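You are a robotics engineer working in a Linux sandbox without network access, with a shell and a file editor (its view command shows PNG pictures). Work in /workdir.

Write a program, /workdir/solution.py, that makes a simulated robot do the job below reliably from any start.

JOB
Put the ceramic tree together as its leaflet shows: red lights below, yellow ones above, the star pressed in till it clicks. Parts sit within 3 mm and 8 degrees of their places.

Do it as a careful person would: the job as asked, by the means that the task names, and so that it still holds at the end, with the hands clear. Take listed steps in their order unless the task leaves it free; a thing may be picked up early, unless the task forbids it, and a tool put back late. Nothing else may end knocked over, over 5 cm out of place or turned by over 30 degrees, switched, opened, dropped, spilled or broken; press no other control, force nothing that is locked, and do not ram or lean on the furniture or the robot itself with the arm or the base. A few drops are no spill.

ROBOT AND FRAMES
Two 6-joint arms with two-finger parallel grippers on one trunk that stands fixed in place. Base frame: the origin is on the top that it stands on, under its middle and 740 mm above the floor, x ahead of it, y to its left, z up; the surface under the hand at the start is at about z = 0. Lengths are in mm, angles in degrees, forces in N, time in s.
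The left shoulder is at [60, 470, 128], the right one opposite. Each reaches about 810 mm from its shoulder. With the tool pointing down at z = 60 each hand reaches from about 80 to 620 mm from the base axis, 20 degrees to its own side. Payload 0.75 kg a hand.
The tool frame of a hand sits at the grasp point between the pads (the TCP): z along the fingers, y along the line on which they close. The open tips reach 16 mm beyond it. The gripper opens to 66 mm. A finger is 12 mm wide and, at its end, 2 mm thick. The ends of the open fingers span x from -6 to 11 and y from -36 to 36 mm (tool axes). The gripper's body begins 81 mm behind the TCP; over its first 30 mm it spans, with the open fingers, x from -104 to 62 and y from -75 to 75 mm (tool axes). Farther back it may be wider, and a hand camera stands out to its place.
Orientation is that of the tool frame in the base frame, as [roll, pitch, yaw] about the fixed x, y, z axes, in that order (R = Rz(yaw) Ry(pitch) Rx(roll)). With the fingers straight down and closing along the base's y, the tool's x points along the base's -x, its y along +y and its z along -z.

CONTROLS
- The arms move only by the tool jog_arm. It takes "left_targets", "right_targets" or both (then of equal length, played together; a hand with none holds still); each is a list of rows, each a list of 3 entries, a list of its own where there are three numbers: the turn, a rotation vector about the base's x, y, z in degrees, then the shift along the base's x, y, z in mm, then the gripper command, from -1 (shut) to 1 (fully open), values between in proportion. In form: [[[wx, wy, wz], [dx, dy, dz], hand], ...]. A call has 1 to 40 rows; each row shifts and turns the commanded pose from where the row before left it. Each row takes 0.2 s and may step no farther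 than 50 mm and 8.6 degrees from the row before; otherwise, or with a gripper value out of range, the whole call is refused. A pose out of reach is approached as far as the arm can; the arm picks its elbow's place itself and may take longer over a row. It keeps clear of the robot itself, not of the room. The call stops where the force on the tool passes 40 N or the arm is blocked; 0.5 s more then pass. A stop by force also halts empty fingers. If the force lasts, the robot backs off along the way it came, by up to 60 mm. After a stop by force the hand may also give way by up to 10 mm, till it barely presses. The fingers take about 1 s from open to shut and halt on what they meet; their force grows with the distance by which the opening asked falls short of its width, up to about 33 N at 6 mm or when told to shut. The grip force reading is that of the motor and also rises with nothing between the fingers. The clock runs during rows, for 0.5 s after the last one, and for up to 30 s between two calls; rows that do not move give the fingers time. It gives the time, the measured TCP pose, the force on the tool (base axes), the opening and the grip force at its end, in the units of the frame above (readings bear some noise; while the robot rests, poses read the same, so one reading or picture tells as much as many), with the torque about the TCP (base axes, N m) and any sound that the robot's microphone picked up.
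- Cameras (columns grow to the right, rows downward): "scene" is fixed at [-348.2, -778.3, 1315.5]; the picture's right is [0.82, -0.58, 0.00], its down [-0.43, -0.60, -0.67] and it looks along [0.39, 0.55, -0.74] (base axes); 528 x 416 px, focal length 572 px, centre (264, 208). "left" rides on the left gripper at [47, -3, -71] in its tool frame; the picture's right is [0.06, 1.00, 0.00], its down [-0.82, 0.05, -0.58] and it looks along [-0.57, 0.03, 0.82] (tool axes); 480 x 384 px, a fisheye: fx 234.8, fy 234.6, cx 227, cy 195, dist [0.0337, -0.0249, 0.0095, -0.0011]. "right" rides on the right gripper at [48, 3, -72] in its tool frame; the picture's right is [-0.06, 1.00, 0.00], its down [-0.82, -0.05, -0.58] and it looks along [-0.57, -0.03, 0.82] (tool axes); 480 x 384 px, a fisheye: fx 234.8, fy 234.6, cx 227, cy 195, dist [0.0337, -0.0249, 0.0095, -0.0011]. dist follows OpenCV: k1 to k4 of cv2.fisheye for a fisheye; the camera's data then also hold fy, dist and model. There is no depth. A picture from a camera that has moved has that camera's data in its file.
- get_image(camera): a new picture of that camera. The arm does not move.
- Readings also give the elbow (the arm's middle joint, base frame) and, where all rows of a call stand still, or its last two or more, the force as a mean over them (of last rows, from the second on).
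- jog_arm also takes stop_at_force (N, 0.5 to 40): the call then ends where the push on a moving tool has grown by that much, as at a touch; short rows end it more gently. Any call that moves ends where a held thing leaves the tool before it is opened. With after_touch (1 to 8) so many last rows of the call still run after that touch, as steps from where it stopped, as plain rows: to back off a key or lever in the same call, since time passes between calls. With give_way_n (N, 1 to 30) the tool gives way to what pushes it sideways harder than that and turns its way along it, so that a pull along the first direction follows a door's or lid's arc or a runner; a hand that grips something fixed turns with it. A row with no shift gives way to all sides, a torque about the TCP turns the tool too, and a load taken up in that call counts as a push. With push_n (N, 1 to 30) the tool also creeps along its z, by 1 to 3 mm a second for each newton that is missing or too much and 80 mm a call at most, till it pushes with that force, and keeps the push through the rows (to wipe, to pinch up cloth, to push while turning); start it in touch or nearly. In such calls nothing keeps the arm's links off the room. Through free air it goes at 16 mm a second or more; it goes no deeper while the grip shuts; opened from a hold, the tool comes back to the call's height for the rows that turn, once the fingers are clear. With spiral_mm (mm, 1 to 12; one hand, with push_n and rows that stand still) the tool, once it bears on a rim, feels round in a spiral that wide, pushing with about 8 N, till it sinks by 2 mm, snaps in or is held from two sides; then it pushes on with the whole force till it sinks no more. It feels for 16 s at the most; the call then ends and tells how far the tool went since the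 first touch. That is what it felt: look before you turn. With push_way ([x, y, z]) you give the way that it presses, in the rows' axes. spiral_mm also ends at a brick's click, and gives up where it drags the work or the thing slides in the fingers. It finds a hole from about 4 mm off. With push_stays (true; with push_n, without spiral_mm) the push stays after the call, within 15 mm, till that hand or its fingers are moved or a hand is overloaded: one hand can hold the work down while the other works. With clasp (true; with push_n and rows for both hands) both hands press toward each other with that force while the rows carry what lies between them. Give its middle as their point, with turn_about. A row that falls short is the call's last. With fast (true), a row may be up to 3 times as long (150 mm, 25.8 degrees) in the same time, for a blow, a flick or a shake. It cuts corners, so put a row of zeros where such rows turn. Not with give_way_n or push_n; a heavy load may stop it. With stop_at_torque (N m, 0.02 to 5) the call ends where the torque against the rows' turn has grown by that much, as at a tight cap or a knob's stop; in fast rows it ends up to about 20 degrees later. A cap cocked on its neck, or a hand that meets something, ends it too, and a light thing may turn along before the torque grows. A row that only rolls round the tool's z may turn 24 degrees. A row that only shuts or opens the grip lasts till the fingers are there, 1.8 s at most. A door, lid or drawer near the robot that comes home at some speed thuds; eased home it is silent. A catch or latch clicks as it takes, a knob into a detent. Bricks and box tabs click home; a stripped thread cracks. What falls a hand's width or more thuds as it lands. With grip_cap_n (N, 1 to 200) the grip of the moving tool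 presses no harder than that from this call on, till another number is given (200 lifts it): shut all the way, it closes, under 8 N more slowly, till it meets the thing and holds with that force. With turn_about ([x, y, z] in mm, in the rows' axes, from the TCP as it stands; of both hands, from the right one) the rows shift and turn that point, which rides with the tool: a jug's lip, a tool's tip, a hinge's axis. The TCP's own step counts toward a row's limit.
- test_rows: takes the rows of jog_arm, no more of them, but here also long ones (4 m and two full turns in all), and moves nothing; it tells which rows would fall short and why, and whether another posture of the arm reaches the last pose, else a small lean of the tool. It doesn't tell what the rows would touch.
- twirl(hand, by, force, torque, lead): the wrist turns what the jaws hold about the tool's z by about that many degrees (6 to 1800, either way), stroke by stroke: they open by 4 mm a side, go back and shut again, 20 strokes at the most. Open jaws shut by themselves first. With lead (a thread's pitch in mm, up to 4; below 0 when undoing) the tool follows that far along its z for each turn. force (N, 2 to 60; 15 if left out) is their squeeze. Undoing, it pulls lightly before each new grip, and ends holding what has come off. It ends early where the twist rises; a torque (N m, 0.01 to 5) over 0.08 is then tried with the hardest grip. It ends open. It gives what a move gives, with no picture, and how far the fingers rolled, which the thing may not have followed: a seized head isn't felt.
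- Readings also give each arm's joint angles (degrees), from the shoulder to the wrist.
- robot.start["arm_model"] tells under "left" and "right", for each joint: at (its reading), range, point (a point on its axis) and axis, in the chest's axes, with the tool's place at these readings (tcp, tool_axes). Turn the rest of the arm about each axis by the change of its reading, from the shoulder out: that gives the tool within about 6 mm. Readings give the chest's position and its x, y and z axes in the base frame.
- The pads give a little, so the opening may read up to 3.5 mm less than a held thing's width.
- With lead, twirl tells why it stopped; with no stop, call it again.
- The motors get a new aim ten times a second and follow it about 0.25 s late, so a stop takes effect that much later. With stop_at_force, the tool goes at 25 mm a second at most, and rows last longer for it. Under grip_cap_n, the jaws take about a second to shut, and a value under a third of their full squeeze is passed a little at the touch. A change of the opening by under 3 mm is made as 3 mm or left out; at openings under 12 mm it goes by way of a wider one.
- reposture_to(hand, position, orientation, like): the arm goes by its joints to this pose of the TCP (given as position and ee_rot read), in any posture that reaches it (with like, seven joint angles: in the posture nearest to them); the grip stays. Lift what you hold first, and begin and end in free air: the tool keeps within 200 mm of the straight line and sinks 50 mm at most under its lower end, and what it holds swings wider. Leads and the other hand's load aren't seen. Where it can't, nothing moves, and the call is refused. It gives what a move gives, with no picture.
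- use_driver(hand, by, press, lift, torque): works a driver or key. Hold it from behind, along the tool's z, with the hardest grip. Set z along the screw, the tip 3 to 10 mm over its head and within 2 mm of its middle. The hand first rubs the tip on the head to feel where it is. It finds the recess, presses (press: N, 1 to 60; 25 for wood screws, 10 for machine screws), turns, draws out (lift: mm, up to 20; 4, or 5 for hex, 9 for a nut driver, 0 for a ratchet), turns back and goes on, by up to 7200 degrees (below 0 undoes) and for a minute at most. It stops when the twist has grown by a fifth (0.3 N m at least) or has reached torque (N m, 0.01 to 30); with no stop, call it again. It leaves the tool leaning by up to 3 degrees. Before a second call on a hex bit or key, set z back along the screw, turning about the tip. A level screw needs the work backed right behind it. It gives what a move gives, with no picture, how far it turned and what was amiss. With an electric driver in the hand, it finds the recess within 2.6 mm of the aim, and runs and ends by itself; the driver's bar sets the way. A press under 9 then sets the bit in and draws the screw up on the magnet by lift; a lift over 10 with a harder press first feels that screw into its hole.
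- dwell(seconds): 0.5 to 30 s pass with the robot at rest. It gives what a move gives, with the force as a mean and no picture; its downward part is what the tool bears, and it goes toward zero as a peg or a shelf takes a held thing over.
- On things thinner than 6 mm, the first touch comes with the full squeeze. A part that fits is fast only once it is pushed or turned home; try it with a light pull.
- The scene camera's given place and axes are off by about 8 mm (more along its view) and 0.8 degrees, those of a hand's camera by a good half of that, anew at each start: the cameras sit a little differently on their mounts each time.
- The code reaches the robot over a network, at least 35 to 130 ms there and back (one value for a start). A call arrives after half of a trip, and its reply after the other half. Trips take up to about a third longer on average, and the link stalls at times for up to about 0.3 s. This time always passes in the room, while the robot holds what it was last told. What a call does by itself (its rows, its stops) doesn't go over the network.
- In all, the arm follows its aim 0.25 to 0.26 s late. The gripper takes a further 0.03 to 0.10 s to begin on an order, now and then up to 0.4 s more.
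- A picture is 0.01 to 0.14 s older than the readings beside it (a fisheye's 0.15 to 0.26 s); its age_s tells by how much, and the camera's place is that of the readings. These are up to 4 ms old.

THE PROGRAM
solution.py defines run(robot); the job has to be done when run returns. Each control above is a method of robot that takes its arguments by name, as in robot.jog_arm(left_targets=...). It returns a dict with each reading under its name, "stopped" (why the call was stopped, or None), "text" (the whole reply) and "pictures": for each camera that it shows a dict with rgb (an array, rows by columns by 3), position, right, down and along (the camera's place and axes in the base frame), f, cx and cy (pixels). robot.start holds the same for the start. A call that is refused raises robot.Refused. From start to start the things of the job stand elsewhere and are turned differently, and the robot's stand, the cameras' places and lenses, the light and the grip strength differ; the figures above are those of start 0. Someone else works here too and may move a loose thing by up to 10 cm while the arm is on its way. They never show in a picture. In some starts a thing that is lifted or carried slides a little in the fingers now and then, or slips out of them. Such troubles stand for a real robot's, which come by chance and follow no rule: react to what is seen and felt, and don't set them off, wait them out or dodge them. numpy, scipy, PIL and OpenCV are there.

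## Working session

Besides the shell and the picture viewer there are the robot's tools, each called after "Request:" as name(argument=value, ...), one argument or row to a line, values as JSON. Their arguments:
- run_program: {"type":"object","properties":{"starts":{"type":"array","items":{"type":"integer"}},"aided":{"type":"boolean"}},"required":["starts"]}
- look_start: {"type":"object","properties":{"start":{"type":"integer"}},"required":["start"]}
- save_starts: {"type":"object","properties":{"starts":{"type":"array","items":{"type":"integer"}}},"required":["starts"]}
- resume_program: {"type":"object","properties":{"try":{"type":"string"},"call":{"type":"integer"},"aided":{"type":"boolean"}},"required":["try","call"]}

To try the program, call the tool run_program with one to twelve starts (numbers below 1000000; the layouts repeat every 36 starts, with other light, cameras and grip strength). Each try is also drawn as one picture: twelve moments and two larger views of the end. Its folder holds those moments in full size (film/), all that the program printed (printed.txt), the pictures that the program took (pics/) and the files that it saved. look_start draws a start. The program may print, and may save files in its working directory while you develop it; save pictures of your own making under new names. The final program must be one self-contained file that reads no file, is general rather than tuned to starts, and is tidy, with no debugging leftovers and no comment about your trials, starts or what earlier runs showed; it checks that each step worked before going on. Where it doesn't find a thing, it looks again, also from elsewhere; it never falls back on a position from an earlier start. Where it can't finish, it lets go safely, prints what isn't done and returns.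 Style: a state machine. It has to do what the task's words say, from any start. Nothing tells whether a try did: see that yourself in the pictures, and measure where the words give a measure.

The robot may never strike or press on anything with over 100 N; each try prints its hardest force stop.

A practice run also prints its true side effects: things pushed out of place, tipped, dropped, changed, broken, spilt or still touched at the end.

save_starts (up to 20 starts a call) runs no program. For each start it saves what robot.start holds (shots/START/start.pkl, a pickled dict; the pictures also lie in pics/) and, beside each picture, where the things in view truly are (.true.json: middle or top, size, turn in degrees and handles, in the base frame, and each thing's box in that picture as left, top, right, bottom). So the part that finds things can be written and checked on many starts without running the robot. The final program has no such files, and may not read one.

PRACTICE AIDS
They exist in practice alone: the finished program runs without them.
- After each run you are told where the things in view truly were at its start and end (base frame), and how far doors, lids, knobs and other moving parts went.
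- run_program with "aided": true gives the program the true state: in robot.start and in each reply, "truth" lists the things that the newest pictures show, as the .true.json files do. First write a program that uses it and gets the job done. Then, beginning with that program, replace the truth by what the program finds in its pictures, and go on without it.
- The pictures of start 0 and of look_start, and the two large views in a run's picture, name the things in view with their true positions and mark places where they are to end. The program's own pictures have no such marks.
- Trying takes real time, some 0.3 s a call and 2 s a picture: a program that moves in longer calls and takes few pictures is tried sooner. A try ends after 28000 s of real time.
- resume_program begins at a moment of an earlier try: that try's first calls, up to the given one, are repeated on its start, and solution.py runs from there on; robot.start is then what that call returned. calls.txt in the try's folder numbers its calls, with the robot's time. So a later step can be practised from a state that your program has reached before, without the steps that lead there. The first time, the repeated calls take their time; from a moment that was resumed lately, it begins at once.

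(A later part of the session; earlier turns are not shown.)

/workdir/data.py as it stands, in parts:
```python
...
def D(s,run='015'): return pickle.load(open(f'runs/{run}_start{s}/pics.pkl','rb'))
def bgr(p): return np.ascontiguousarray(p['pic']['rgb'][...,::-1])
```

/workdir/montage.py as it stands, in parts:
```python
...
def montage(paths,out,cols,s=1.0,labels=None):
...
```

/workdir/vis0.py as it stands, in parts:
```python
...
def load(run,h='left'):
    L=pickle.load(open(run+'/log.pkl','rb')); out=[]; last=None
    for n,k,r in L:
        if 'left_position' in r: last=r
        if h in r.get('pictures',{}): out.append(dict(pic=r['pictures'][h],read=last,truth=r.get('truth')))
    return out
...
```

```bash
cd /workdir; cat src/b_shapes.py src/c_vision.py; cat dev.py data.py t1.py e8.py
```

```text
# ------------------------------------------------------------------------------------ shapes
# Every shape tells which of its edges a camera at `eye` (in the shape's frame) can see, as
# points with tangents, and how such an edge looks in a picture.

TENON_WIDTH, TENON_HEIGHT, STEM_LENGTH = 34.0, 15.0, 10.0


def lathe(*profile):
    return np.concatenate([ring(radius, z, 32) for radius, z in profile])


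def scalloped(count, phase, tip, valley, sharpness, z, places):
    """Points on a scalloped rim; places are counted in scallops from a tip."""
    radius = valley + (tip - valley) * (1 - 2 * np.abs(wrap(places, 1))) ** sharpness
    angle = 2 * np.pi * (places + phase) / count
    return np.c_[radius * np.cos(angle), radius * np.sin(angle), np.full(len(places), float(z))]


class Scalloped:
    """A round ceramic part: scalloped rims, a top to hold it by, and maybe four sockets."""

    def __init__(self, name, count, rims, body, look="ridge", sockets=np.zeros((0, 3))):
        self.name, self.count, self.rims, self.look, self.sockets = name, count, rims, look, sockets
        self.channel = "blue" if look == "ridge" else "white"
        self.body = np.array(body, float)
        self.radius, self.height = self.body[:, 0].max(), self.body[-1, 1]
        self.middle = np.array([0, 0, 0.4 * self.height])
        self.pieces = [lathe(*body)]
        places = (np.arange(count)[:, None] + [0.09, 0.21, 0.35, 0.5, 0.65, 0.79, 0.91]).ravel()
        self.points, ahead = (np.concatenate([scalloped(count, *rim, at) for rim in rims])
                              for at in (places, places + 0.01))
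        self.tangents = unit(ahead - self.points)

    def edges(self, eye):
        sight = self.points[:, None] + unit(eye - self.points)[:, None] * np.arange(5, 80, 2.0)[:, None]
        solid = np.interp(sight[..., 2], self.body[:, 1], self.body[:, 0], left=0, right=0)
        hidden = (length(sight[..., :2]) < solid) & (sight[..., 2] > self.points[:, None, 2] + 4)
        for socket in self.sockets:
            hidden |= (length(sight[..., :2] - socket[:2]) < 9) & (sight[..., 2] < socket[2] + 1)
        seen = ~hidden.any(1)
        return self.points[seen], self.tangents[seen]


class Peg:
    """A small part on a stem, made of convex pieces and known by its silhouette."""

    channel = "warm"

    def __init__(self, name, pieces, look, middle, lying, spacing):
        self.name, self.pieces, self.look, self.spacing = name, pieces, look, spacing
        self.middle = np.array([0.0, 0.0, middle])
        self.lying = lying
        self.height = max(piece[:, 2].max() for piece in pieces)
        self.radius = max(piece[:, 0].max() for piece in pieces)

    def edges(self, eye):
        ahead = unit(self.middle - eye)
        right = unit(np.cross(ahead, np.eye(3)[np.abs(ahead).argmin()]))
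        axes = np.c_[right, np.cross(ahead, right)] * length(self.middle - eye)

        def flat(points):
            return ((points - eye) @ axes / ((points - eye) @ ahead)[:, None]).astype(np.float32)

        hulls = [piece[cv2.convexHull(flat(piece), returnPoints=False).ravel()] for piece in self.pieces]
        points, tangents = [], []
        for hull in hulls:
            loop = np.r_[hull, hull[:1]]
            run = np.r_[0, np.cumsum(length(np.diff(flat(loop), axis=0)))]
            at = np.arange(0, run[-1], self.spacing)
            behind, here, beyond = (np.stack([np.interp((at + step) % run[-1], run, c) for c in loop.T], -1)
                                    for step in (-0.8, 0, 0.8))
            keep = length(flat(beyond) - flat(behind)) > 1.45
            for other in hulls:
                if other is not hull:
                    corners = flat(other)
                    keep &= np.array([cv2.pointPolygonTest(corners, p, True) < -0.8 for p in flat(here).tolist()])
            points.append(here[keep])
            tangents.append(unit(beyond - behind)[keep])
        return np.concatenate(points), np.concatenate(tangents)


class Fingers:
    """The dark fingers as their own hand's camera sees them, in the tool's frame."""

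    channel, look, middle = "red", "outward", np.zeros(3)
    LINES = np.array([[(-23.9, 6.29, -48.3), (-0.8, -0.05, 17.0)], [(0.8, 0.08, 15.9), (8.9, 0.25, 16.3)],
                      [(8.4, 2.04, 16.6), (18.4, 23.1, -32.7)], [(6.9, 5.73, -28.6), (9.9, 6.86, -43.3)],
                      [(12.7, 6.97, -46.0), (20.1, 7.93, -54.0)], [(20.4, 7.79, -56.0), (8.8, 7.85, -55.9)]])
    COUNTS = (14, 4, 12, 4, 5, 6)

    def __init__(self, opening):
        self.lines = self.LINES + [0, opening / 2, 0]

    def edges(self, eye):
        points = np.concatenate([between(*line, n) for line, n in zip(self.lines, self.COUNTS)])
        tangents = np.repeat(unit(self.lines[:, 1] - self.lines[:, 0]), self.COUNTS, 0)
        return np.r_[points, points * [1, -1, 1]], np.r_[tangents, tangents * [-1, 1, -1]]


def star_points(radius, notch, thickness, height):
    """The five points of the star, each a convex piece."""
    kite = np.array([(0, 0), (notch, -36), (radius, 0), (notch, 36)])
    pieces = []
    for angle in range(0, 360, 72):
        direction = np.radians(kite[:, 1] + angle)
        face = np.c_[kite[:, 0] * np.sin(direction), np.zeros(4), height + kite[:, 0] * np.cos(direction)]
        pieces.append(np.r_[face + [0, thickness / 2, 0], face - [0, thickness / 2, 0]])
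    return pieces


STEM = lathe((1.4, 0), (2.4, 1.5), (2.4, STEM_LENGTH))
BULB = lathe((5.7, 10), (6.0, 20), (5.7, 24), (3.4, 32), (0.5, 38))

BASE = Scalloped("base", 16, [(0, 65.5, 62.0, 1.0, 4.0)], look="outward",
                 body=[(65, 0), (60, 8), (38, 36), (22, 37), (22, 51)])
LARGE = Scalloped("large tier", 12,
                  [(0, 93.3, 82.1, 1.9, 9.3), (0.5, 72.1, 63.6, 1.9, 22.2), (0, 49.9, 44.5, 1.9, 39.4)],
                  body=[(89, 0), (88, 10), (70, 20), (70, 24), (49, 37), (49, 41), (26, 50), (22, 51), (22, 65)],
                  sockets=ring(79.0, 27.0, 4))
MEDIUM = Scalloped("medium tier", 12,
                   [(0.5, 64.8, 58.6, 1.9, 9.2), (0, 46.6, 40.3, 1.9, 22.5), (0.5, 36.0, 33.1, 1.9, 37.3)],
                   body=[(63, 0), (62, 10), (46, 20), (46, 24), (36, 35), (36, 39), (26, 46), (22, 47), (22, 61)],
                   sockets=ring(53.0, 27.0, 4, 45))
SMALL = Scalloped("small tier", 8,
                  [(0, 40.1, 35.4, 1.9, 9.6), (0.5, 32.8, 29.2, 1.9, 22.7), (0, 22.6, 20.6, 1.9, 37.3)],
                  body=[(37, 0), (38, 10), (32, 20), (32, 24), (23, 35), (23, 39), (11, 47), (11, 60)])
RED, YELLOW = (Peg(name, [BULB, STEM], "outward", 21, shift(z=6) @ turn(1, 90), 1.3)
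               for name in ("red light", "yellow light"))
STAR = Peg("star", [lathe((7, 10), (7, 20)), STEM] + star_points(22.5, 10, 7, 35), "either", 32,
           shift(z=8.4) @ turn(1, 94) @ turn(2, 90), 1.8)


# ------------------------------------------------------------------------------------ vision

WOOD = np.array([1.0, 0.79, 0.58])


def sample(image, pixels):
    flat = np.asarray(pixels, np.float32).reshape(-1, np.shape(pixels)[-2], 2)
    values = cv2.remap(image, flat[..., 0], flat[..., 1], cv2.INTER_LINEAR, borderMode=cv2.BORDER_REPLICATE)
    return values.reshape(np.shape(pixels)[:-1] + image.shape[2:])


def blur(image, sigma):
    return cv2.GaussianBlur(image.astype(np.float32), (0, 0), sigma)


def grow(mask, pixels):
    disc = cv2.getStructuringElement(cv2.MORPH_ELLIPSE, (2 * abs(pixels) + 1,) * 2)
    return (cv2.dilate if pixels > 0 else cv2.erode)(mask.astype(np.uint8), disc) > 0


class Lens:
    """A hand camera's fisheye."""

    def __init__(self, picture):
        self.size = picture["rgb"].shape[:2]
        self.focal = np.array([picture["f"], picture["fy"]])
        self.centre = np.array([picture["cx"], picture["cy"]])
        self.terms = np.r_[picture["dist"][::-1], 1]
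        self.pixels = np.stack(np.mgrid[:self.size[0], :self.size[1]][::-1], -1)
        self.dark_corners = length(self.pixels - self.centre) > 1.08 * picture["f"]

    def project(self, points):
        off_axis = length(points[..., :2]) + 1e-9
        angle = np.minimum(np.arctan2(off_axis, points[..., 2]), 1.5)
        scale = angle * np.polyval(self.terms, angle * angle) / off_axis
        return self.centre + self.focal * points[..., :2] * scale[..., None]

    def ray(self, pixels):
        flat = (np.asarray(pixels, float) - self.centre) / self.focal
        angle = reach = length(flat) + 1e-9
        for _ in range(6):
            angle = reach / np.polyval(self.terms, angle * angle)
        return np.concatenate([flat * (np.sin(angle) / reach)[..., None], np.cos(angle)[..., None]], -1)

    def silhouette(self, shape, pose):
        """Mask of a shape whose pose is given in the camera's frame."""
        mask = np.zeros(self.size, np.uint8)
        for piece in shape.pieces:
            corners = np.round(self.project(carry(pose, piece)) * 8).astype(np.int32)
            cv2.fillConvexPoly(mask, cv2.convexHull(corners), 1, shift=3)
        return mask > 0

    def behind_fingers(self, mount, opening):
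        """Mask of what the hand itself hides."""
        mask = self.dark_corners.astype(np.uint8)
        height, width = self.size
        mask[height - 45:] = 1
        lines = Fingers(opening).lines
        outline = np.concatenate([between(*line, 5) for line in lines[:3]])
        for mirror, border in ((1, width), (-1, 0)):
            edge = self.project(carry(inverse(mount), outline * [1, mirror, 1]))
            closing = [(border, edge[-1, 1] - 4), (border, height), (edge[0, 0], height)]
            cv2.fillPoly(mask, [np.round(np.r_[edge, closing]).astype(np.int32)], 1)
        return mask > 0


class View:
    """A hand camera's picture, with the arm's state at that moment."""

    def __init__(self, arm, rgb):
        self.arm, self.lens, self.joints, self.opening = arm, arm.lens, arm.joints, arm.opening
        self.rgb = rgb.astype(np.float32) * arm.white_balance.astype(np.float32)
        red, _, blue = np.moveaxis(self.rgb, -1, 0)
        self.channels = {"red": -red, "blue": blue.copy(), "warm": red - 1.7 * blue, "white": 1.7 * blue - red}
        self.hand_mask = grow(self.lens.behind_fingers(arm.mount, self.opening), 2)
        self.mask = self.hand_mask
        if arm.load:
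            load = self.lens.silhouette(arm.load.shape, inverse(arm.mount) @ arm.load.pose)
            self.mask = self.mask | grow(load, 4)

    @property
    def camera(self):
        return self.arm.tool_at(self.joints) @ self.arm.mount

    def project(self, points):
        return self.lens.project(carry(inverse(self.camera), points))

    def on_level(self, pixels, z):
        """Where the pixels' rays meet the level z."""
        camera = self.camera
        rays = self.lens.ray(pixels) @ camera[:3, :3].T
        return camera[:3, 3] + rays * ((z - camera[2, 3]) / np.minimum(rays[..., 2], -0.05))[..., None]

    def shows(self, pixels, mask=None):
        inside = ((pixels > 4) & (pixels < np.array(self.lens.size[::-1]) - 5)).all(-1)
        hidden = (self.mask if mask is None else mask).astype(np.float32)
        return inside & (sample(hidden, pixels) < 0.1)

    def colour(self, name):
        """Mask of the pixels that have this colour."""
        red, green, blue = np.moveaxis(blur(self.rgb, 0.8) + 4, -1, 0)
        return ~self.mask & {
            "green": lambda: (green > 1.15 * red) & (green > 1.18 * blue),
            "white": lambda: (blue > 0.76 * red) & (green < 1.12 * red) & (red > 85),
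            "wood": lambda: (blue < 0.74 * red) & (green < red) & (red > 40),
            "red": lambda: (green < 0.52 * red) & (red > 55),
            "yellow": lambda: (blue < 0.5 * green) & (blue < 0.36 * red) & (green > 0.52 * red) & (red > 55),
        }[name]()


def find_edges(view, shape, pixels, normals, reach):
    """How far along their normals the shape's edges lie from the pixels, and which were found."""
    steps = np.arange(-reach - 5, reach + 5.01, 0.5)
    along = normals[:, ::-1] * [1, -1]
    image = view.channels[shape.channel]
    profiles = np.mean([sample(image, (pixels + along * aside)[:, None] + normals[:, None] * steps[:, None])
                        for aside in (-0.8, 0, 0.8)], 0)
    if shape.look == "ridge":
        response = -9 * gaussian_filter1d(profiles, 3, axis=1, order=2)
    else:
        response = -2 * gaussian_filter1d(profiles, 1.6, axis=1, order=1)
        if shape.look == "either":
            response = np.abs(response)
    if shape.channel == "red":
        response = response * 75 / (25 - np.roll(profiles, 5, axis=1))
    before, here, after = response[:, :-2], response[:, 1:-1], response[:, 2:]
    steps = steps[1:-1]
    peaks = (here >= before) & (here > after) & (here > 6) & (np.abs(steps) <= reach)
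    merit = np.where(peaks, here * np.exp(-(steps / reach / 1.3) ** 2), 0)
    best = np.arange(len(pixels)), merit.argmax(1)
    bend = np.minimum(before[best] - 2 * here[best] + after[best], -1e-6)
    return steps[best[1]] + 0.25 * (before[best] - after[best]) / bend, peaks[best]


class Fit:
    """A shape fitted to the edges in one view.

    The guess is given in the frame in which `camera` is, and `slack` says how far each of its six
    coordinates, taken about the shape's middle, may be off. `quality` is the share of the edges in
    sight that were found where the fitted pose has them.
    """

    def __init__(self, view, shape, guess, slack, reaches=(6, 4, 2, 2), camera=None, mask=None):
        camera = view.camera if camera is None else camera
        self.view, self.shape, self.mask = view, shape, view.mask if mask is None else mask
        self.quality = self.share_seen = 0.0
        middle = shift(*shape.middle)
        start = inverse(camera) @ guess @ middle
        step, weights = np.zeros(6), np.diag(1 / np.square(slack, dtype=float))
        for reach in reaches:
            pose = start @ nudge(step) @ inverse(middle)
            points, normals, targets, in_sight = self.measure(pose, reach)
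            if len(points) < 10:
                self.quality = 0.0
                break

            def errors(at):
                pixels = view.lens.project(carry(start @ nudge(at), points - shape.middle))
                return ((pixels - targets) * normals).sum(1)

            for _ in range(3):
                error = errors(step)
                slopes = np.stack([errors(step + 0.01 * axis) - error for axis in np.eye(6)], 1) / 0.01
                trust = 1 / (1 + (error / (0.25 * reach)) ** 2) / (0.3 ** 2 * max(1, len(points) / 20))
                self.information = slopes.T * trust @ slopes
                step = step - np.linalg.solve(self.information + weights, slopes.T * trust @ error + weights @ step)
            self.quality = (np.abs(errors(step)) < 1.0).sum() / in_sight
        self.in_camera = start @ nudge(step) @ inverse(middle)
        self.pose = camera @ self.in_camera

    def measure(self, pose, reach):
        points, tangents = self.shape.edges(inverse(pose)[:3, 3])
        if len(points) == 0:
            return points, None, None, 0
        pixels = self.view.lens.project(carry(pose, points))
        along = unit(self.view.lens.project(carry(pose, points + 0.1 * tangents)) - pixels)
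        normals = along[:, ::-1] * [1, -1]
        if isinstance(self.shape, Scalloped):
            normals = -normals
        shown = self.view.shows(pixels, self.mask)
        offsets, found = find_edges(self.view, self.shape, pixels, normals, reach)
        found &= shown
        self.share_seen = shown.mean()
        return points[found], normals[found], (pixels + normals * offsets[:, None])[found], shown.sum()
"""offline helpers"""
import pickle,glob,sys,os
for f in sorted(glob.glob('/workdir/src/[a-d]_*.py')): exec(open(f).read())
from montage import montage
np.set_printoptions(precision=2,suppress=True,linewidth=200)
def readpose(r,h):
    M=shift(*r[h+'_position']); M[:3,:3]=Rotation.from_euler('xyz',r[h+'_ee_rot'],degrees=True).as_matrix(); return M
def campose(p):
    R=np.c_[p['right'],p['down'],p['along']]; u,_,v=np.linalg.svd(R); M=shift(*p['position']); M[:3,:3]=u@v; return M
def canvas(v,s=2): return cv2.resize(np.ascontiguousarray(np.clip(v.rgb,0,255).astype(np.uint8)[...,::-1]),None,fx=s,fy=s,interpolation=cv2.INTER_CUBIC)
def dots(im,uv,s=2,col=(255,0,255),r=1):
    for u in np.asarray(uv).reshape(-1,2):
        if np.all(np.abs(u)<2000): cv2.circle(im,tuple(np.round(((u+.5)*s-.5)*8).astype(int).tolist()),int(r*8),col,-1,cv2.LINE_AA,3)
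def drawfit(f,s=2,im=None,col=(255,0,255),crop=None):
    im=canvas(f.view,s) if im is None else im
    P,_=f.shape.edges(inverse(f.in_camera)[:3,3]); u=f.view.lens.project(carry(f.in_camera,P)); dots(im,u,s,col)
    if crop:
        c=np.clip(u.mean(0),crop,[480-crop,384-crop]).astype(int); im=im[(c[1]-crop)*s:(c[1]+crop)*s,(c[0]-crop)*s:(c[0]+crop)*s]
    return im
import pickle,glob,numpy as np
def D(s,run='015'): return pickle.load(open(f'runs/{run}_start{s}/pics.pkl','rb'))
def bgr(p): return np.ascontiguousarray(p['pic']['rgb'][...,::-1])
from dev import *
from data import *
class FA:
    load=None
    def __init__(s,h,P):
        s.side=h; p=P[0]; s.lens=Lens(p['pic']); s.white_balance=np.ones(3); s.mount=inverse(readpose(p['read'],h))@campose(p['pic'])
    def tool_at(s,q): return forward(s.side,q)
    def view(s,p):
        s.joints=backward(s.side,readpose(p['read'],s.side)); s.opening=p['read'][s.side+'_opening']; return View(s,p['pic']['rgb'])
ims=[]
for s in (0,7,12,22,33,34):
    P,T=D(s)
    for h in ('left','right'):
        Q=[p for p in P if p['hand']==h]; a=FA(h,Q); out=[]
        for p in Q[:5]:
            v=a.view(p); f=Fit(v,Fingers(v.opening),np.eye(4),[4,4,6,.4,.4,.4],(24,16,10,6,3,2),camera=a.mount,mask=a.lens.dark_corners); out.append(np.r_[twist(f.pose),f.quality])
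        out=np.array(out); print(s,h,out.mean(0),out.std(0))
        a.mount=inverse(f.in_camera); v=a.view(Q[7]); im=canvas(v,1); im[v.mask,2]=120; ims.append(im)
montage(ims[:6],'tmp/a.png',3,1)
import pickle
DB=np.array([.13,.5,.33,.15,.11,.11])
class A:
    def __init__(s,robot): s.r=robot; s.last=robot.start; s.pics=[]; s.g={'left':1,'right':1}
    def pose(s,h):
        M=shift(*s.last[h+'_position']); M[:3,:3]=Rotation.from_euler('xyz',s.last[h+'_ee_rot'],degrees=True).as_matrix(); return M
    def q(s,h): return backward(h,s.pose(h))
    def jgo(s,h,q1):
        q0=s.q(h); n=int(np.ceil(np.abs(q1-q0).max()/4))+1
        while True:
            P=forward(h,between(q0,q1,n+1)); w=twist(P[1:]@inverse(P[:-1]))[:,3:]; d=np.diff(P[:,:3,3],axis=0)
            if length(w).max()<8 and length(d).max()<35: break
            n+=2
        rows=[[list(a),list(b),s.g[h]] for a,b in zip(w,d)]+[[[0,0,0],[0,0,0],s.g[h]]]*2
        for i in range(0,len(rows),40):
            s.last=s.r.jog_arm(**{h+'_targets':rows[i:i+40]})
            if s.last['stopped']: print('stopped',s.last['stopped'])
        if np.abs(s.q(h)-q1).max()>3: print('short',h,np.round(q1),np.round(s.q(h)-q1,1))
    def go(s,h,M,high=False):
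        q=backward(h,M)
        if not within_limits(q): return False
        if high:
            a=s.q(h); b=q.copy()
            for c in (a,b):
                while forward(h,c)[2,3]<200: c[1]-=3
            s.jgo(h,a); s.jgo(h,b)
        s.jgo(h,q); return True
    def pic(s,h,tag):
        r=s.r.get_image(camera=h); s.pics.append(dict(tag=tag,hand=h,pic=r['pictures'][h],read=s.last,truth=r.get('truth')))
def run(robot):
    x=A(robot); T={}
    def note(tr):
        for t in tr: T[(t['name'],round(t['centre'][0]/15),round(t['centre'][1]/15))]=t
    note(robot.start['truth'])
    for h in ('left','right'): x.pics.append(dict(tag='start',hand=h,pic=robot.start['pictures'][h],read=robot.start,truth=robot.start['truth']))
    park={'left':shift(300,500,280)@hand_down(0),'right':shift(300,-500,280)@hand_down(0)}
    try:
        x.go('right',park['right'])
        for h,spots in (('left',((280,470),(280,170))),('right',((280,-130),))):
            for p in spots:
                for t in (-25,8):
                    if x.go(h,shift(p[0],p[1],290)@hand_down(0,t)): x.pic(h,'survey'); note(x.pics[-1]['truth'])
                if x.go(h,shift(p[0]+90,p[1],290)@hand_down(0,30)): x.pic(h,'survey'); note(x.pics[-1]['truth'])
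            x.go(h,park[h])
        for h in ('left','right'):
            seen=set()
            for t in sorted(T.values(),key=lambda t:-abs(t['tilt'])):
                n=t['name']; c=np.array(t['centre']); d=c[:2]-SHOULDERS[h][:2]; az=heading(d)
                big='tier' in n or n=='tree base'
                if not(big or 'light' in n or n=='star') or n in seen or length(d)>(640 if big else 590) or length(c[:2])<150: continue
                seen.add(n); first=True; out=max(0,(length(d)-500)/4)
                views=((0,0,150),(-70,0,110),(70,0,110),(0,25,120),(60,-15,130),(-50,22,110)) if big else ((0,0,100),(-60,0,70),(50,15,70))
                for yaw,tilt,dist in views:
                    v=hand_down(yaw,tilt); M=shift(*c)@turn(2,az)@turn(1,-out)@v@shift(-18,0,-dist-(25 if 'large' in n else 0))
                    if x.go(h,M,high=first): x.pic(h,n); x.pics[-1]['target']=t; first=False
            x.go(h,park[h],high=True)
    finally:
        pickle.dump((x.pics,list(T.values())),open('pics.pkl','wb'))
```

View /workdir/tmp/a.png

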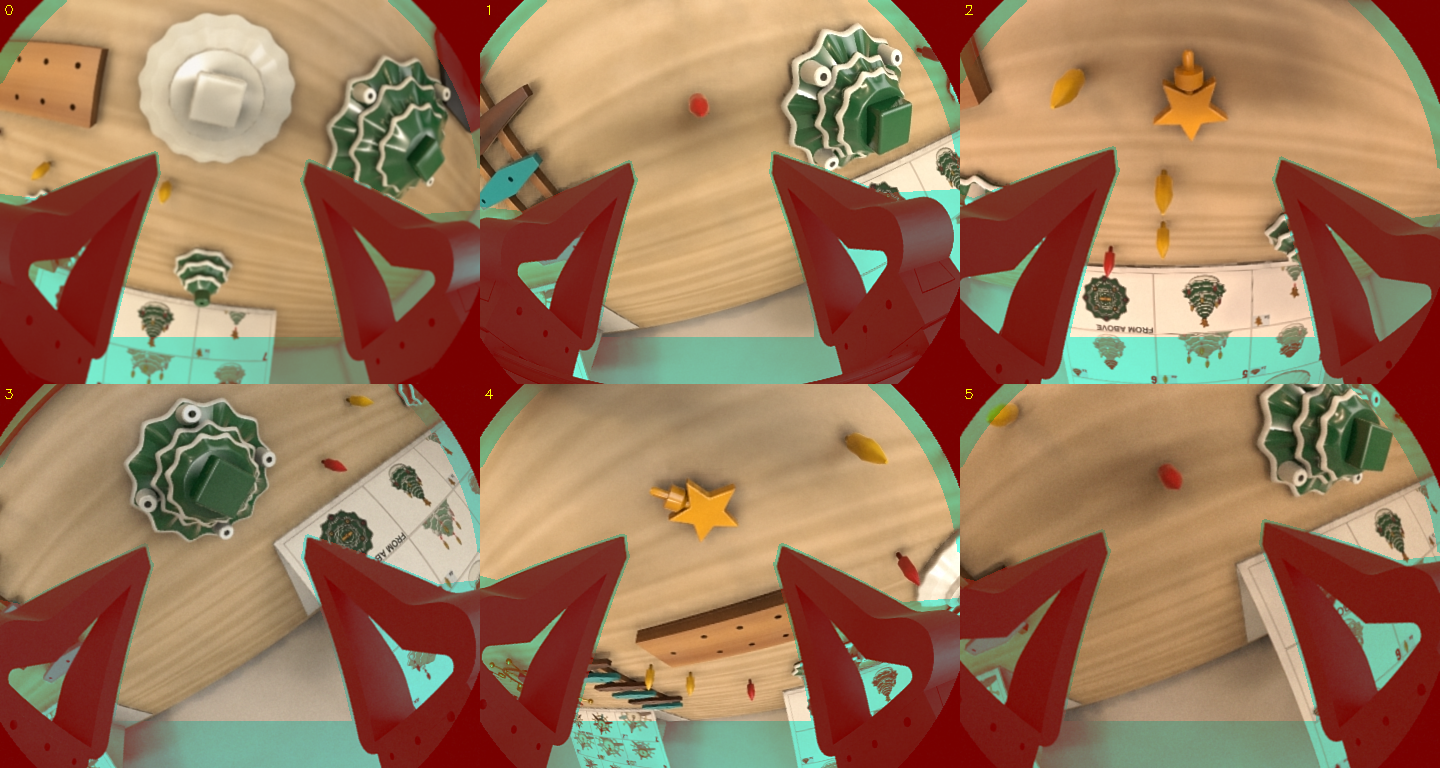

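```bash
cd /workdir; cat fing1.py montage.py vis0.py summ.py lib0.py lib1.py
```

```text
from geo1 import *
from scipy.ndimage import gaussian_filter1d as gf
from scipy.sparse import lil_matrix
V=load('runs/006_start25')
def nominal(d,h): return inv(T(*rd(d,h)[::-1]))@campose(d['pictures'][h])
S=[pickle.load(open(f'shots/{s}/start.pkl','rb')) for s in range(36)]
TC={h:ex(np.mean([lg(nominal(d,h)) for d in S],0)) for h in ('left','right')}
for h in TC: print(h,lgd(TC[h]),np.std([lgd(nominal(d,h)) for d in S],0))
# segments: left-finger px, right-finger px in 4x crop of picture 1
SEG=[((608,185),(1187,210),(410,810),(1345,850)),((604,100),(1200,130),(611,165),(1186,195)),((590,98),(1212,127),(120,266),(1665,337)),
     ((395,349),(1380,385),(285,452),(1502,507)),((265,461),(1520,514),(130,463),(1650,526)),((105,535),(1668,598),(212,672),(1548,725))]
p=V[1]['pic']; C0=ex(np.r_[1.4,1,-5.8,0,0,0])@TC['left']
def px(u): return np.array([(u[0]+.5)/4-.5,(u[1]+480+.5)/4-.5])
def tri(a,b):
    f=lambda P:np.r_[proj(p,ap(inv(C0),P*[1,-1,1]-[0,33,0]))-px(a),proj(p,ap(inv(C0),P+[0,33,0]))-px(b),0]
    g=lambda P,y:np.r_[f(P),(P[1]-y(P))*3]
    return least_squares(g,[0,0,0.],args=(lambda P:max(0,(16-P[2]))*.04,)).x
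E=np.array([[tri(s[0],s[1]),tri(s[2],s[3])] for s in SEG])
d=ray(p,px(SEG[2][3])); d=C0[:3,:3]@d; o=C0[:3,3]; t=(-25-o[2])/d[2]; E[2,1]=o+d*t-[0,33,0]
print(E)
NS=[14,4,12,4,5,6]; SG=np.array([1,1,-1,1,1,1])
def pts(E,op,dt=0):
    P=np.concatenate([e[0]+(e[1]-e[0])*(np.linspace(0,1,n)[:,None]+dt) for e,n in zip(E,NS)])+[0,op/2,0]
    return np.r_[P,P*[1,-1,1]]
sid=np.r_[np.repeat(np.arange(6),NS),np.repeat(np.arange(6),NS)]
def edges(p,M,P,P2,rng,sign=None):
    u=proj(p,ap(M,P)); t=proj(p,ap(M,P2))-u; t/=np.linalg.norm(t,axis=1,keepdims=True)+1e-9; nn=np.c_[-t[:,1],t[:,0]]
    if sign is not None: nn=nn*sign[:,None]
    g=p['rgb'][...,0].astype(np.float32); s=np.arange(-rng-6,rng+6.01,.5)
    pr=np.mean([sample(g,u[:,None]+t[:,None]*o+nn[:,None]*s[None,:,None]) for o in (-1,0,1)],0)
    d=gf(pr,2,axis=1,order=1)*2
    if sign is None: return np.sign(d[:,len(s)//2-4:len(s)//2+5].sum(1))
    sc=d/(np.roll(pr,5,axis=1)+25); sc[:,np.abs(s)>rng]=-9
    j=sc.argmax(1); i=np.arange(len(j))
    for _ in range(3): j=(j+(d[i,j+1]>d[i,j])-(d[i,j-1]>d[i,j])).clip(2,len(s)-3)
    a,b,c=d[i,j-1],d[i,j],d[i,j+1]
    ok=(b>10)&(b>=a)&(b>=c)&(u[:,0]>8)&(u[:,0]<472)&(u[:,1]>3)&(u[:,1]<380)&(pr[i,(j-6).clip(0)]<80)
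    return u+nn*(s[j]+.25*(a-c)/np.minimum(a-2*b+c,-1e-6))[:,None],nn,ok
sign=edges(p,inv(C0),pts(E,66),pts(E,66,.01),2); 
for k in range(6):
    for half in (slice(0,45),slice(45,90)):
        m=np.zeros(90,bool); m[half]=True; m&=sid==k; sign[m]=np.sign(sign[m].sum())
print(sign[::3])
cams=[('left',[(V[i]['pic'],V[i]['read']['left_opening']) for i in (1,2,3,4,5,9,20,30,41)])]+[(h,[(d['pictures'][h],d[h+'_opening'])]) for d in S for h in ('left','right')]
X=np.zeros((len(cams),6)); X[0,:3]=(1.4,1,-5.8)
def cam(h,x): return inv(T(p=x[:3])@TC[h]@ex(np.r_[0,0,0,np.radians(x[3:])]))
def meas(h,vs,x,rng):
    o=[]
    for p,op in vs:
        u,nn,ok=edges(p,cam(h,x),pts(E,op),pts(E,op,.01),rng,sign)
        if op<60: ok&=sid<3
        o.append((u,nn,ok))
    return o
def res(h,vs,m,x,E): return np.concatenate([((proj(p,ap(cam(h,x),pts(E,op)))-u)*nn).sum(1)[ok] for (p,op),(u,nn,ok) in zip(vs,m)]+[x/[4,4,6,.5,.5,.5]*.25])
for c,(h,vs) in enumerate(cams):
    for rng in (30,20,12,6,3) if c else (4,):
        m=meas(h,vs,X[c],rng); X[c]=least_squares(lambda x:np.r_[res(h,vs,m,x,E),x[3:]*3],X[c],loss='soft_l1',f_scale=rng/8).x
for it in range(4):
    ms=[meas(h,vs,X[c],4 if it<2 else 2) for c,(h,vs) in enumerate(cams)]; E0=E.copy()
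    tan=E[:,1]-E[:,0]; tan/=np.linalg.norm(tan,axis=1,keepdims=True)
    def fun(x):
        EE=x[:36].reshape(6,2,3)
        return np.concatenate([(((EE-E0)*tan[:,None]).sum(2)).ravel(),(EE-E0).ravel()*.02]+[res(h,vs,ms[c],x[36+6*c:42+6*c],EE) for c,(h,vs) in enumerate(cams)])
    x0=np.r_[E.ravel(),X.ravel()]; ln=[48]+[len(res(h,vs,ms[c],X[c],E)) for c,(h,vs) in enumerate(cams)]; cs=np.r_[0,np.cumsum(ln)]
    sp=lil_matrix((cs[-1],len(x0))); sp[:,:36]=1
    for c in range(len(cams)): sp[cs[c+1]:cs[c+2],36+6*c:42+6*c]=1
    from scipy.optimize._numdiff import approx_derivative
    x=x0
    for _ in range(3):
        J=approx_derivative(fun,x,method='2-point',abs_step=1e-4,sparsity=sp).toarray(); f=fun(x); w=1/np.sqrt(1+(f/.4)**2)
        x=x-np.linalg.solve((J.T*w**2)@J,J.T@(f*w*w))
    E=x[:36].reshape(6,2,3); X=x[36:].reshape(-1,6); print(it,np.median(np.abs(fun(x))))
print(E); print(X[0],X[51],'\nleft',X[1::2].mean(0),X[1::2].std(0),'\nright',X[2::2].mean(0),X[2::2].std(0))
print(np.array([np.sqrt(np.mean(res(h,vs,ms[c],X[c],E)**2)) for c,(h,vs) in enumerate(cams)]),ln)
print(np.abs(X).max(0))
pickle.dump((E,X,TC,sign),open('tmp/fing.pkl','wb'))
ims=[]
for c,k in ((0,0),(0,2),(0,4),(1,0),(2,0),(63,0)):
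    h,vs=cams[c]; p,op=vs[k]; im=canvas(p,2); dots(im,proj(p,ap(cam(h,X[c]),pts(E,op))),2,r=1.5); ims.append(im[240:])
montage(ims,'tmp/a.png',2,1)
import sys,cv2,numpy as np
def montage(paths,out,cols,s=1.0,labels=None):
    ims=[]
    for i,p in enumerate(paths):
        im=cv2.imread(p) if isinstance(p,str) else p
        im=cv2.resize(im,None,fx=s,fy=s,interpolation=cv2.INTER_CUBIC if s>1 else cv2.INTER_AREA)
        lab=labels[i] if labels else (p.split('/')[1]+' '+p.split('/')[-1] if isinstance(p,str) else str(i))
        cv2.putText(im,lab[-34:],(4,14),0,0.45,(0,255,255),1)
        ims.append(im)
    h=max(i.shape[0] for i in ims);w=max(i.shape[1] for i in ims)
    rows=(len(ims)+cols-1)//cols
    M=np.zeros((rows*h,cols*w,3),np.uint8)
    for k,i in enumerate(ims): M[k//cols*h:k//cols*h+i.shape[0],k%cols*w:k%cols*w+i.shape[1]]=i
    cv2.imwrite(out,M)
if __name__=='__main__':
    montage(sys.argv[4:],sys.argv[1],int(sys.argv[2]),float(sys.argv[3]))
import numpy as np,cv2,pickle
from scipy.spatial.transform import Rotation as Rot
from kin import *
def T(R=np.eye(3),p=(0,0,0)):
    M=np.eye(4); M[:3,:3]=R; M[:3,3]=p; return M
def inv(M): return T(M[:3,:3].T,-M[:3,:3].T@M[:3,3])
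def ap(M,P): return np.asarray(P)@M[:3,:3].T+M[:3,3]
def ex(v): return T(Rot.from_rotvec(v[3:]).as_matrix(),v[:3])
def lg(M): return np.r_[M[:3,3],Rot.from_matrix(M[:3,:3]).as_rotvec()]
def lgd(M): return np.r_[M[:3,3],Rot.from_matrix(M[:3,:3]).as_rotvec(degrees=True)]
def campose(p):
    R=np.c_[p['right'],p['down'],p['along']]; u,_,v=np.linalg.svd(R); return T(u@v,p['position'])
def proj(p,Pc):
    Pc=np.asarray(Pc,float)
    if 'dist' in p:
        r=np.hypot(Pc[...,0],Pc[...,1])+1e-9; th=np.arctan2(r,Pc[...,2]); t2=th*th; k=p['dist']
        s=th*(1+t2*(k[0]+t2*(k[1]+t2*(k[2]+t2*k[3]))))/r
        return np.stack([p['cx']+p['f']*s*Pc[...,0],p['cy']+p['fy']*s*Pc[...,1]],-1)
    return np.stack([p['cx']+p['f']*Pc[...,0]/Pc[...,2],p['cy']+p['f']*Pc[...,1]/Pc[...,2]],-1)
def ray(p,uv):
    uv=np.asarray(uv,float)
    x=(uv[...,0]-p['cx'])/p['f']; y=(uv[...,1]-p['cy'])/p.get('fy',p['f'])
    if 'dist' not in p:
        d=np.stack([x,y,np.ones_like(x)],-1); return d/np.linalg.norm(d,axis=-1,keepdims=True)
    r=np.hypot(x,y)+1e-9; th=r.copy(); k=p['dist']
    for _ in range(8):
        t2=th*th; th=r/(1+t2*(k[0]+t2*(k[1]+t2*(k[2]+t2*k[3]))))
    return np.stack([np.sin(th)*x/r,np.sin(th)*y/r,np.cos(th)],-1)
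def load(run,h='left'):
    L=pickle.load(open(run+'/log.pkl','rb')); out=[]; last=None
    for n,k,r in L:
        if 'left_position' in r: last=r
        if h in r.get('pictures',{}): out.append(dict(pic=r['pictures'][h],read=last,truth=r.get('truth')))
    return out
def canvas(p,s=3): return cv2.resize(np.ascontiguousarray(p['rgb'][...,::-1]),None,fx=s,fy=s,interpolation=cv2.INTER_CUBIC)
def dots(im,uv,s=3,col=(255,0,255),r=1):
    for u in np.asarray(uv).reshape(-1,2):
        if np.all(np.abs(u)<2000): cv2.circle(im,tuple(np.round(((u+.5)*s-.5)*8).astype(int).tolist()),int(r*8),col,-1,cv2.LINE_AA,3)
import json,pickle,numpy as np
for s in range(36):
    th=[]
    for c in ('scene','left','right'):
        for t in json.load(open(f'shots/{s}/pics/000_{c}.true.json'))['things']:
            if not any(u['name']==t['name'] and u['centre']==t['centre'] for u in th): th.append(t)
    d=pickle.load(open(f'shots/{s}/start.pkl','rb'))
    print('==',s,'cam',d['pictures']['scene']['position'],d['pictures']['scene']['f'],'L',d['left_position'],'R',d['right_position'])
    o=[]
    for t in th:
        n=t['name']
        if 'ray' in n: continue
        n=n.replace(' tree tier','').replace(' peg light','').replace('tree ','')
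        o.append(f"{n}({t['centre'][0]:.0f},{t['centre'][1]:.0f},{t['centre'][2]:.0f};y{t['yaw']:.0f}"+(f",t{t['tilt']}" if t['tilt'] else '')+")")
    print('  ',' '.join(o))
import numpy as np, pickle, time
from scipy.spatial.transform import Rotation as Rot
DOWN=np.diag([-1.,1,-1])
def Rz(a): return Rot.from_euler('z',a,degrees=True).as_matrix()
def Ry(a): return Rot.from_euler('y',a,degrees=True).as_matrix()
def Rx(a): return Rot.from_euler('x',a,degrees=True).as_matrix()
class X:
    def __init__(s,robot):
        s.r=robot; s.last=robot.start; s.g={'left':1.,'right':1.}; s.log=[('start',{},robot.start)]
        s.cmd={h:s.pose(h) for h in s.g}
    def pose(s,h):
        return np.array(s.last[h+'_position']),Rot.from_euler('xyz',s.last[h+'_ee_rot'],degrees=True).as_matrix()
    def call(s,name,**k):
        r=getattr(s.r,name)(**k)
        if 'left_position' in r: s.last=r
        s.log.append((name,k,r))
        return r
    def rel(s,h,d=(0,0,0),w=(0,0,0),g=None,step=30,hold=0,**k):
        d=np.array(d,float);w=np.array(w,float)
        if g is not None: s.g[h]=g
        n=int(max(1,np.ceil(np.linalg.norm(d)/step),np.ceil(np.linalg.norm(w)/7)))
        rows=[[list(w/n),list(d/n),s.g[h]]]*n+[[[0,0,0],[0,0,0],s.g[h]]]*hold
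        s.cmd[h]=(s.cmd[h][0]+d,Rot.from_rotvec(w,degrees=True).as_matrix()@s.cmd[h][1])
        return s.call('jog_arm',**{h+'_targets':rows},**k)
    def go(s,h,p,R=None,hold=2,**k):
        p0,R0=s.cmd[h]
        w=np.zeros(3) if R is None else Rot.from_matrix(R@R0.T).as_rotvec(degrees=True)
        r=s.rel(h,np.array(p)-p0,w,hold=hold,**k)
        p1,R1=s.pose(h)
        if np.linalg.norm(p1-p)>15 or r['stopped']: print('go',h,np.round(p,1),'->',p1,r['stopped'],r['text'][:200])
        return r
    def pic(s,c):
        return s.call('get_image',camera=c)
    def save(s): pickle.dump(s.log,open('log.pkl','wb'))
    def find(s,n): return [t for t in s.r.start['truth'] if n in t['name']]
DB=np.array([.2,.6,.45,.4,.33,.5])
CAL={'left':np.array([0.05,-0.05,-0.3,0.4,0.1,2.0]),'right':np.zeros(6)}
class Y(X):
    """feedback on readings, with play tracking"""
    def __init__(s,robot):
        super().__init__(robot); s.play={h:np.zeros(6) for h in s.g}
    def q(s,h):
        p,R=s.pose(h); return ik(h,p,R,q6(s.last,h))
    def true(s,h): return fk(h,s.q(h)+CAL[h])
    def jmove(s,h,qt,comp=True,hold=3,gain=1.,**k):
        q=s.q(h); e=(qt-q)*gain
        want=np.where(np.abs(e)>.12,np.sign(e)*DB,s.play[h]) if comp else s.play[h]
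        e=np.where(np.abs(e)>.12,e,0) if comp else e
        p0,R0=fk(h,q+s.play[h]); p1,R1=fk(h,q+e+want)
        r=s.rel(h,p1-p0,Rot.from_matrix(R1@R0.T).as_rotvec(degrees=True),hold=hold,**k)
        q1=s.q(h); pl=q+e+want-q1
        s.play[h]=np.where(np.abs(q1-q)>3,np.sign(q1-q)*DB,np.clip(pl,-1.3*DB,1.3*DB))
        return r
    def to(s,h,p,R,n=3,tol=.7,say=False,**k):
        qt=ik(h,np.array(p,float),R,s.q(h))-CAL[h]
        for i in range(n):
            r=s.jmove(h,qt,**k); p1,R1=s.true(h); e=p1-p
            if say: print('   ',i,np.round(e,2),np.round(s.q(h)-qt,2),r['stopped'])
            if np.linalg.norm(e)<tol or r['stopped']: break
        return r
    def st(s,h,tag=''):
        r=s.last; print(tag,np.round(s.true(h)[0],1),'F',r.get(h+'_mean force',r[h+'_wrist_force']),'op',r[h+'_opening'],'gf',r[h+'_finger_force'],r['stopped'],[l for l in r['text'].split('\n') if 'ound' in l or 'hear' in l])
    def tr(s,n):
        r=s.pic('scene')
        for t in r['truth']:
            if n in t['name']: print('  truth',t['name'],t['centre'],t['yaw'],t['tilt'],t['foot_top_z'])
    def jcmd(s,h,dc,hold=2,**k):
        """shift the joint command by dc"""
        q=s.q(h); p0,R0=fk(h,q+s.play[h]); p1,R1=fk(h,q+s.play[h]+dc)
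        r=s.rel(h,p1-p0,Rot.from_matrix(R1@R0.T).as_rotvec(degrees=True),hold=hold,**k)
        s.play[h]=s.play[h]+dc-(s.q(h)-q)
        return r
    def tip(s,h,t):
        p,R=s.true(h); return p+R@t
```

```bash
cd /workdir; cat > t2.py <<'EOF'
from dev import *
from data import *
E,X,TC,sign=pickle.load(open('tmp/fing.pkl','rb'))
print(E); print(sign.astype(int))
EOF
python t2.py; cat cal1.py; python -c "
import pickle
P,T=pickle.load(open('runs/015_start0/pics.pkl','rb'))
print(len(P),[ (p['hand'][0],p['tag'][:6]) for p in P])
for t in T: print(t)
" | cut -c1-420 | head -30
```

```text
[[[ -1.04  -0.05  14.53]
  [-24.18   6.29 -50.77]]

 [[  8.62   0.25  13.84]
  [  0.56   0.08  13.38]]

 [[  8.18   2.04  14.07]
  [ 18.11  23.1  -35.22]]

 [[  6.66   5.73 -31.13]
  [  9.67   6.86 -45.75]]

 [[ 12.4    6.97 -48.54]
  [ 19.87   7.93 -56.49]]

 [[ 20.12   7.79 -58.47]
  [  8.59   7.85 -58.42]]]
[ 1  1  1  1  1  1  1  1  1  1  1  1  1  1  1  1  1  1 -1 -1 -1 -1 -1 -1 -1 -1 -1 -1 -1 -1  1  1  1  1  1  1  1  1  1  1  1  1  1  1  1 -1 -1 -1 -1 -1 -1 -1 -1 -1 -1 -1 -1 -1 -1 -1 -1 -1 -1  1  1  1
  1  1  1  1  1  1  1  1  1 -1 -1 -1 -1 -1 -1 -1 -1 -1 -1 -1 -1 -1 -1 -1]
from geo1 import *
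import kin
kin.P0['Z']=128.3
V=load('runs/006_start25'); out=pickle.load(open('tmp/geo.pkl','rb'))
pos={'large':(308,564,97),'medium':(433,100,101),'small':(454,347,174)}
h='left'
TC=np.mean([lg(inv(T(*rd(v['read'],h)[::-1]))@campose(v['pic'])) for v in V],0); TC=ex(TC); print(lgd(TC))
D=[]
for k,(n,(pars,S,Ms)) in enumerate(out.items()):
    for i,M in Ms.items():
        X=campose(V[i]['pic'])@inv(TC); q=ik(h,X[:3,3],X[:3,:3],q6(V[i]['read'],h)); D.append((k,n,i,q,M))
def grav(q):
    a=np.radians(q); p,R=fk(h,q); 
    J=jac(h,q); return J[2]*57.3/400  # moment arm of the tcp
def fun(x,mode,show=False):
    r=[]
    for k,n,i,q,M in D:
        dq=x[:6]+(x[12:18]*grav(q) if mode>0 else 0)
        if mode>1: dq=dq+x[39:45]*(q-qm)/100
        p,R=fk(h,q+dq); C=ex(np.r_[x[33:36],np.radians(x[36:39])])@T(R,p)@ex(np.r_[x[6:9],np.radians(x[9:12])])@TC
        o=x[18+5*k:23+5*k]; Ms=M.copy(); Ms[:3,3]*=1+o[4]/100
        O=T(rz(np.radians(pos[n][2]+o[3])),(pos[n][0]+o[0],pos[n][1]+o[1],o[2]))
        e=lgd(inv(O)@C@Ms); r.append(e/[.3,.3,.4,.2,.2,.1])
        if show: print(n,i,q,e)
    pr=np.r_[[3]*6,[5]*3,[.5]*3,[3]*6,[.3,.3,20,.3,10]*3,[.01]*6,[3]*6]
    return np.r_[np.concatenate(r),x/pr]
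qm=np.mean([d[3] for d in D],0)
for mode in (0,1,2):
    r=least_squares(fun,np.zeros(45),args=(mode,)); x=r.x
    print(mode,r.cost,'\ndq',x[:6],'cam',x[6:12],'\nsag',x[12:18],'gain',x[39:45],'\n',x[18:33].reshape(3,5))
    if mode==1: fun(x,mode,True)
46 [('l', 'start'), ('r', 'start'), ('l', 'survey'), ('l', 'survey'), ('l', 'survey'), ('l', 'survey'), ('r', 'survey'), ('r', 'survey'), ('l', 'tree b'), ('l', 'tree b'), ('l', 'tree b'), ('l', 'tree b'), ('l', 'tree b'), ('l', 'tree b'), ('l', 'large '), ('l', 'large '), ('l', 'large '), ('l', 'large '), ('l', 'large '), ('l', 'large '), ('l', 'red pe'), ('l', 'red pe'), ('l', 'red pe'), ('l', 'medium'), ('l', 'med
{'name': 'tree base', 'centre': [267.0, 178.0, 26.0], 'size': [131.0, 131.0, 51.0], 'yaw': -175.0, 'tilt': 0, 'foot_top_z': [0.0, 51.0]}
{'name': 'large tree tier', 'centre': [236.0, 376.0, 33.0], 'size': [178.0, 178.0, 65.0], 'yaw': 165.0, 'tilt': 0, 'foot_top_z': [0.0, 65.0]}
{'name': 'red peg light', 'centre': [445.0, -100.0, 19.0], 'size': [12.0, 12.0, 38.0], 'yaw': -40.0, 'tilt': 0, 'foot_top_z': [0.0, 38.0]}
{'name': 'red peg light', 'centre': [415.0, 118.0, 19.0], 'size': [12.0, 12.0, 38.0], 'yaw': 44.0, 'tilt': 0, 'foot_top_z': [0.0, 38.0]}
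{'name': 'red peg light', 'centre': [453.0, 125.0, 19.0], 'size': [12.0, 12.0, 38.0], 'yaw': -145.0, 'tilt': 0, 'foot_top_z': [0.0, 38.0]}
{'name': 'red peg light', 'centre': [360.0, -64.0, 19.0], 'size': [12.0, 12.0, 38.0], 'yaw': 163.0, 'tilt': 0, 'foot_top_z': [0.0, 38.0]}
{'name': 'medium tree tier', 'centre': [487.0, 23.0, 31.0], 'size': [126.0, 126.0, 61.0], 'yaw': -89.0, 'tilt': 0, 'foot_top_z': [0.0, 61.0]}
{'name': 'yellow peg light', 'centre': [198.0, 6.0, 19.0], 'size': [12.0, 12.0, 38.0], 'yaw': 15.0, 'tilt': 0, 'foot_top_z': [0.0, 38.0]}
{'name': 'yellow peg light', 'centre': [369.0, 158.0, 19.0], 'size': [12.0, 12.0, 38.0], 'yaw': 91.0, 'tilt': 0, 'foot_top_z': [0.0, 38.0]}
{'name': 'yellow peg light', 'centre': [354.0, -98.0, 19.0], 'size': [12.0, 12.0, 38.0], 'yaw': -176.0, 'tilt': 0, 'foot_top_z': [0.0, 38.0]}
{'name': 'yellow peg light', 'centre': [384.0, 18.0, 19.0], 'size': [12.0, 12.0, 38.0], 'yaw': 27.0, 'tilt': 0, 'foot_top_z': [0.0, 38.0]}
{'name': 'small tree tier', 'centre': [487.0, 228.0, 30.0], 'size': [74.0, 74.0, 60.0], 'yaw': 27.0, 'tilt': 0, 'foot_top_z': [0.0, 60.0]}
{'name': 'star', 'centre': [223.0, -173.0, 6.0], 'size': [44.0, 14.0, 57.0], 'yaw': -113.0, 'tilt': 94, 'foot_top_z': [-3.0, 15.0]}
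{'name': 'peg block', 'centre': [290.0, -25.0, 8.0], 'size': [200.0, 72.0, 16.0], 'yaw': -90.0, 'tilt': 0, 'foot_top_z': [0.0, 16.0]}
{'name': 'long brown ray', 'centre': [379.0, -266.0, 14.0], 'size': [132.0, 27.0, 8.0], 'yaw': 90.0, 'tilt': 0, 'foot_top_z': [10.0, 18.0]}
{'name': 'long brown ray', 'centre': [286.0, -266.0, 14.0], 'size': [132.0, 27.0, 8.0], 'yaw': 88.0, 'tilt': 0, 'foot_top_z': [10.0, 18.0]}
{'name': 'clock back', 'centre': [365.0, -530.0, 28.0], 'size': [278.0, 263.0, 56.0], 'yaw': -90.0, 'tilt': 0, 'foot_top_z': [0.0, 56.0]}
{'name': 'short teal ray', 'centre': [332.0, -280.0, 14.0], 'size': [104.0, 27.0, 8.0], 'yaw': 88.0, 'tilt': 0, 'foot_top_z': [10.0, 18.0]}
{'name': 'short teal ray', 'centre': [426.0, -280.0, 14.0], 'size': [104.0, 27.0, 8.0], 'yaw': 90.0, 'tilt': 0, 'foot_top_z': [10.0, 18.0]}
```

```bash
cd /workdir; python - <<'EOF'
s=open('src/b_shapes.py').read()
s=s.replace("[(6.9, 5.73, -28.6), (9.9, 6.86, -43.3)]","[(9.9, 6.86, -43.3), (6.9, 5.73, -28.6)]").replace("[(12.7, 6.97, -46.0), (20.1, 7.93, -54.0)], [(20.4, 7.79, -56.0), (8.8, 7.85, -55.9)]","[(20.1, 7.93, -54.0), (12.7, 6.97, -46.0)], [(8.8, 7.85, -55.9), (20.4, 7.79, -56.0)]")
open('src/b_shapes.py','w').write(s)
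EOF
python t1.py
cat > t2.py <<'EOF'
from dev import *
from data import *
exec(open('t1.py').read().split('ims=[]')[0])
ims=[]
for s in (0,7,12,22,33,34):
    P,T=D(s); Q=[p for p in P if p['tag']=='tree base']
    for p in (Q[0],Q[3]): ims.append(bgr(p)[0:240,100:360])
montage(ims,'tmp/a.png',4,1.5)
EOF
python t2.py
```

```text
0 left [-4.43  2.23  1.36  0.27 -0.57  0.1   0.89] [0.02 0.02 0.01 0.02 0.01 0.03 0.01]
0 right [-7.93 -4.31  6.66  0.07 -0.33 -0.09  0.87] [0.01 0.01 0.01 0.   0.01 0.01 0.03]
7 left [ 1.47  4.02 -6.24 -0.13 -0.05 -0.08  0.94] [0.01 0.01 0.01 0.01 0.01 0.01 0.01]
7 right [-1.66 -1.21 -3.62 -0.06 -0.25 -0.17  0.91] [0.01 0.01 0.01 0.01 0.01 0.   0.03]
12 left [-2.81 -1.88 -1.49 -0.13 -0.33  0.2   0.91] [0.01 0.01 0.   0.   0.01 0.01 0.02]
12 right [ 2.68 -0.74 -1.37  0.1  -0.6  -0.16  0.92] [0.01 0.01 0.01 0.02 0.02 0.01 0.01]
22 left [-10.35   0.17   4.92  -0.41  -0.32   0.5    0.88] [0.01 0.01 0.01 0.01 0.02 0.01 0.01]
22 right [-1.74 -4.37  1.01 -0.29  0.09  0.    0.9 ] [0.01 0.01 0.01 0.02 0.02 0.03 0.03]
33 left [ 1.55  0.44 -4.14  0.25  0.19 -0.3   0.94] [0.   0.01 0.   0.01 0.01 0.01 0.01]
33 right [ 2.03  1.19  0.77 -0.01  0.1  -0.27  0.9 ] [0.02 0.   0.01 0.01 0.02 0.01 0.02]
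34 left [ 1.7  -2.66  0.48  0.21 -0.04  0.26  0.92] [0.01 0.   0.01 0.01 0.02 0.01 0.02]
34 right [ 3.61  2.57 -0.53  0.42  0.42 -0.39  0.91] [0.01 0.01 0.02 0.02 0.   0.02 0.05]
```

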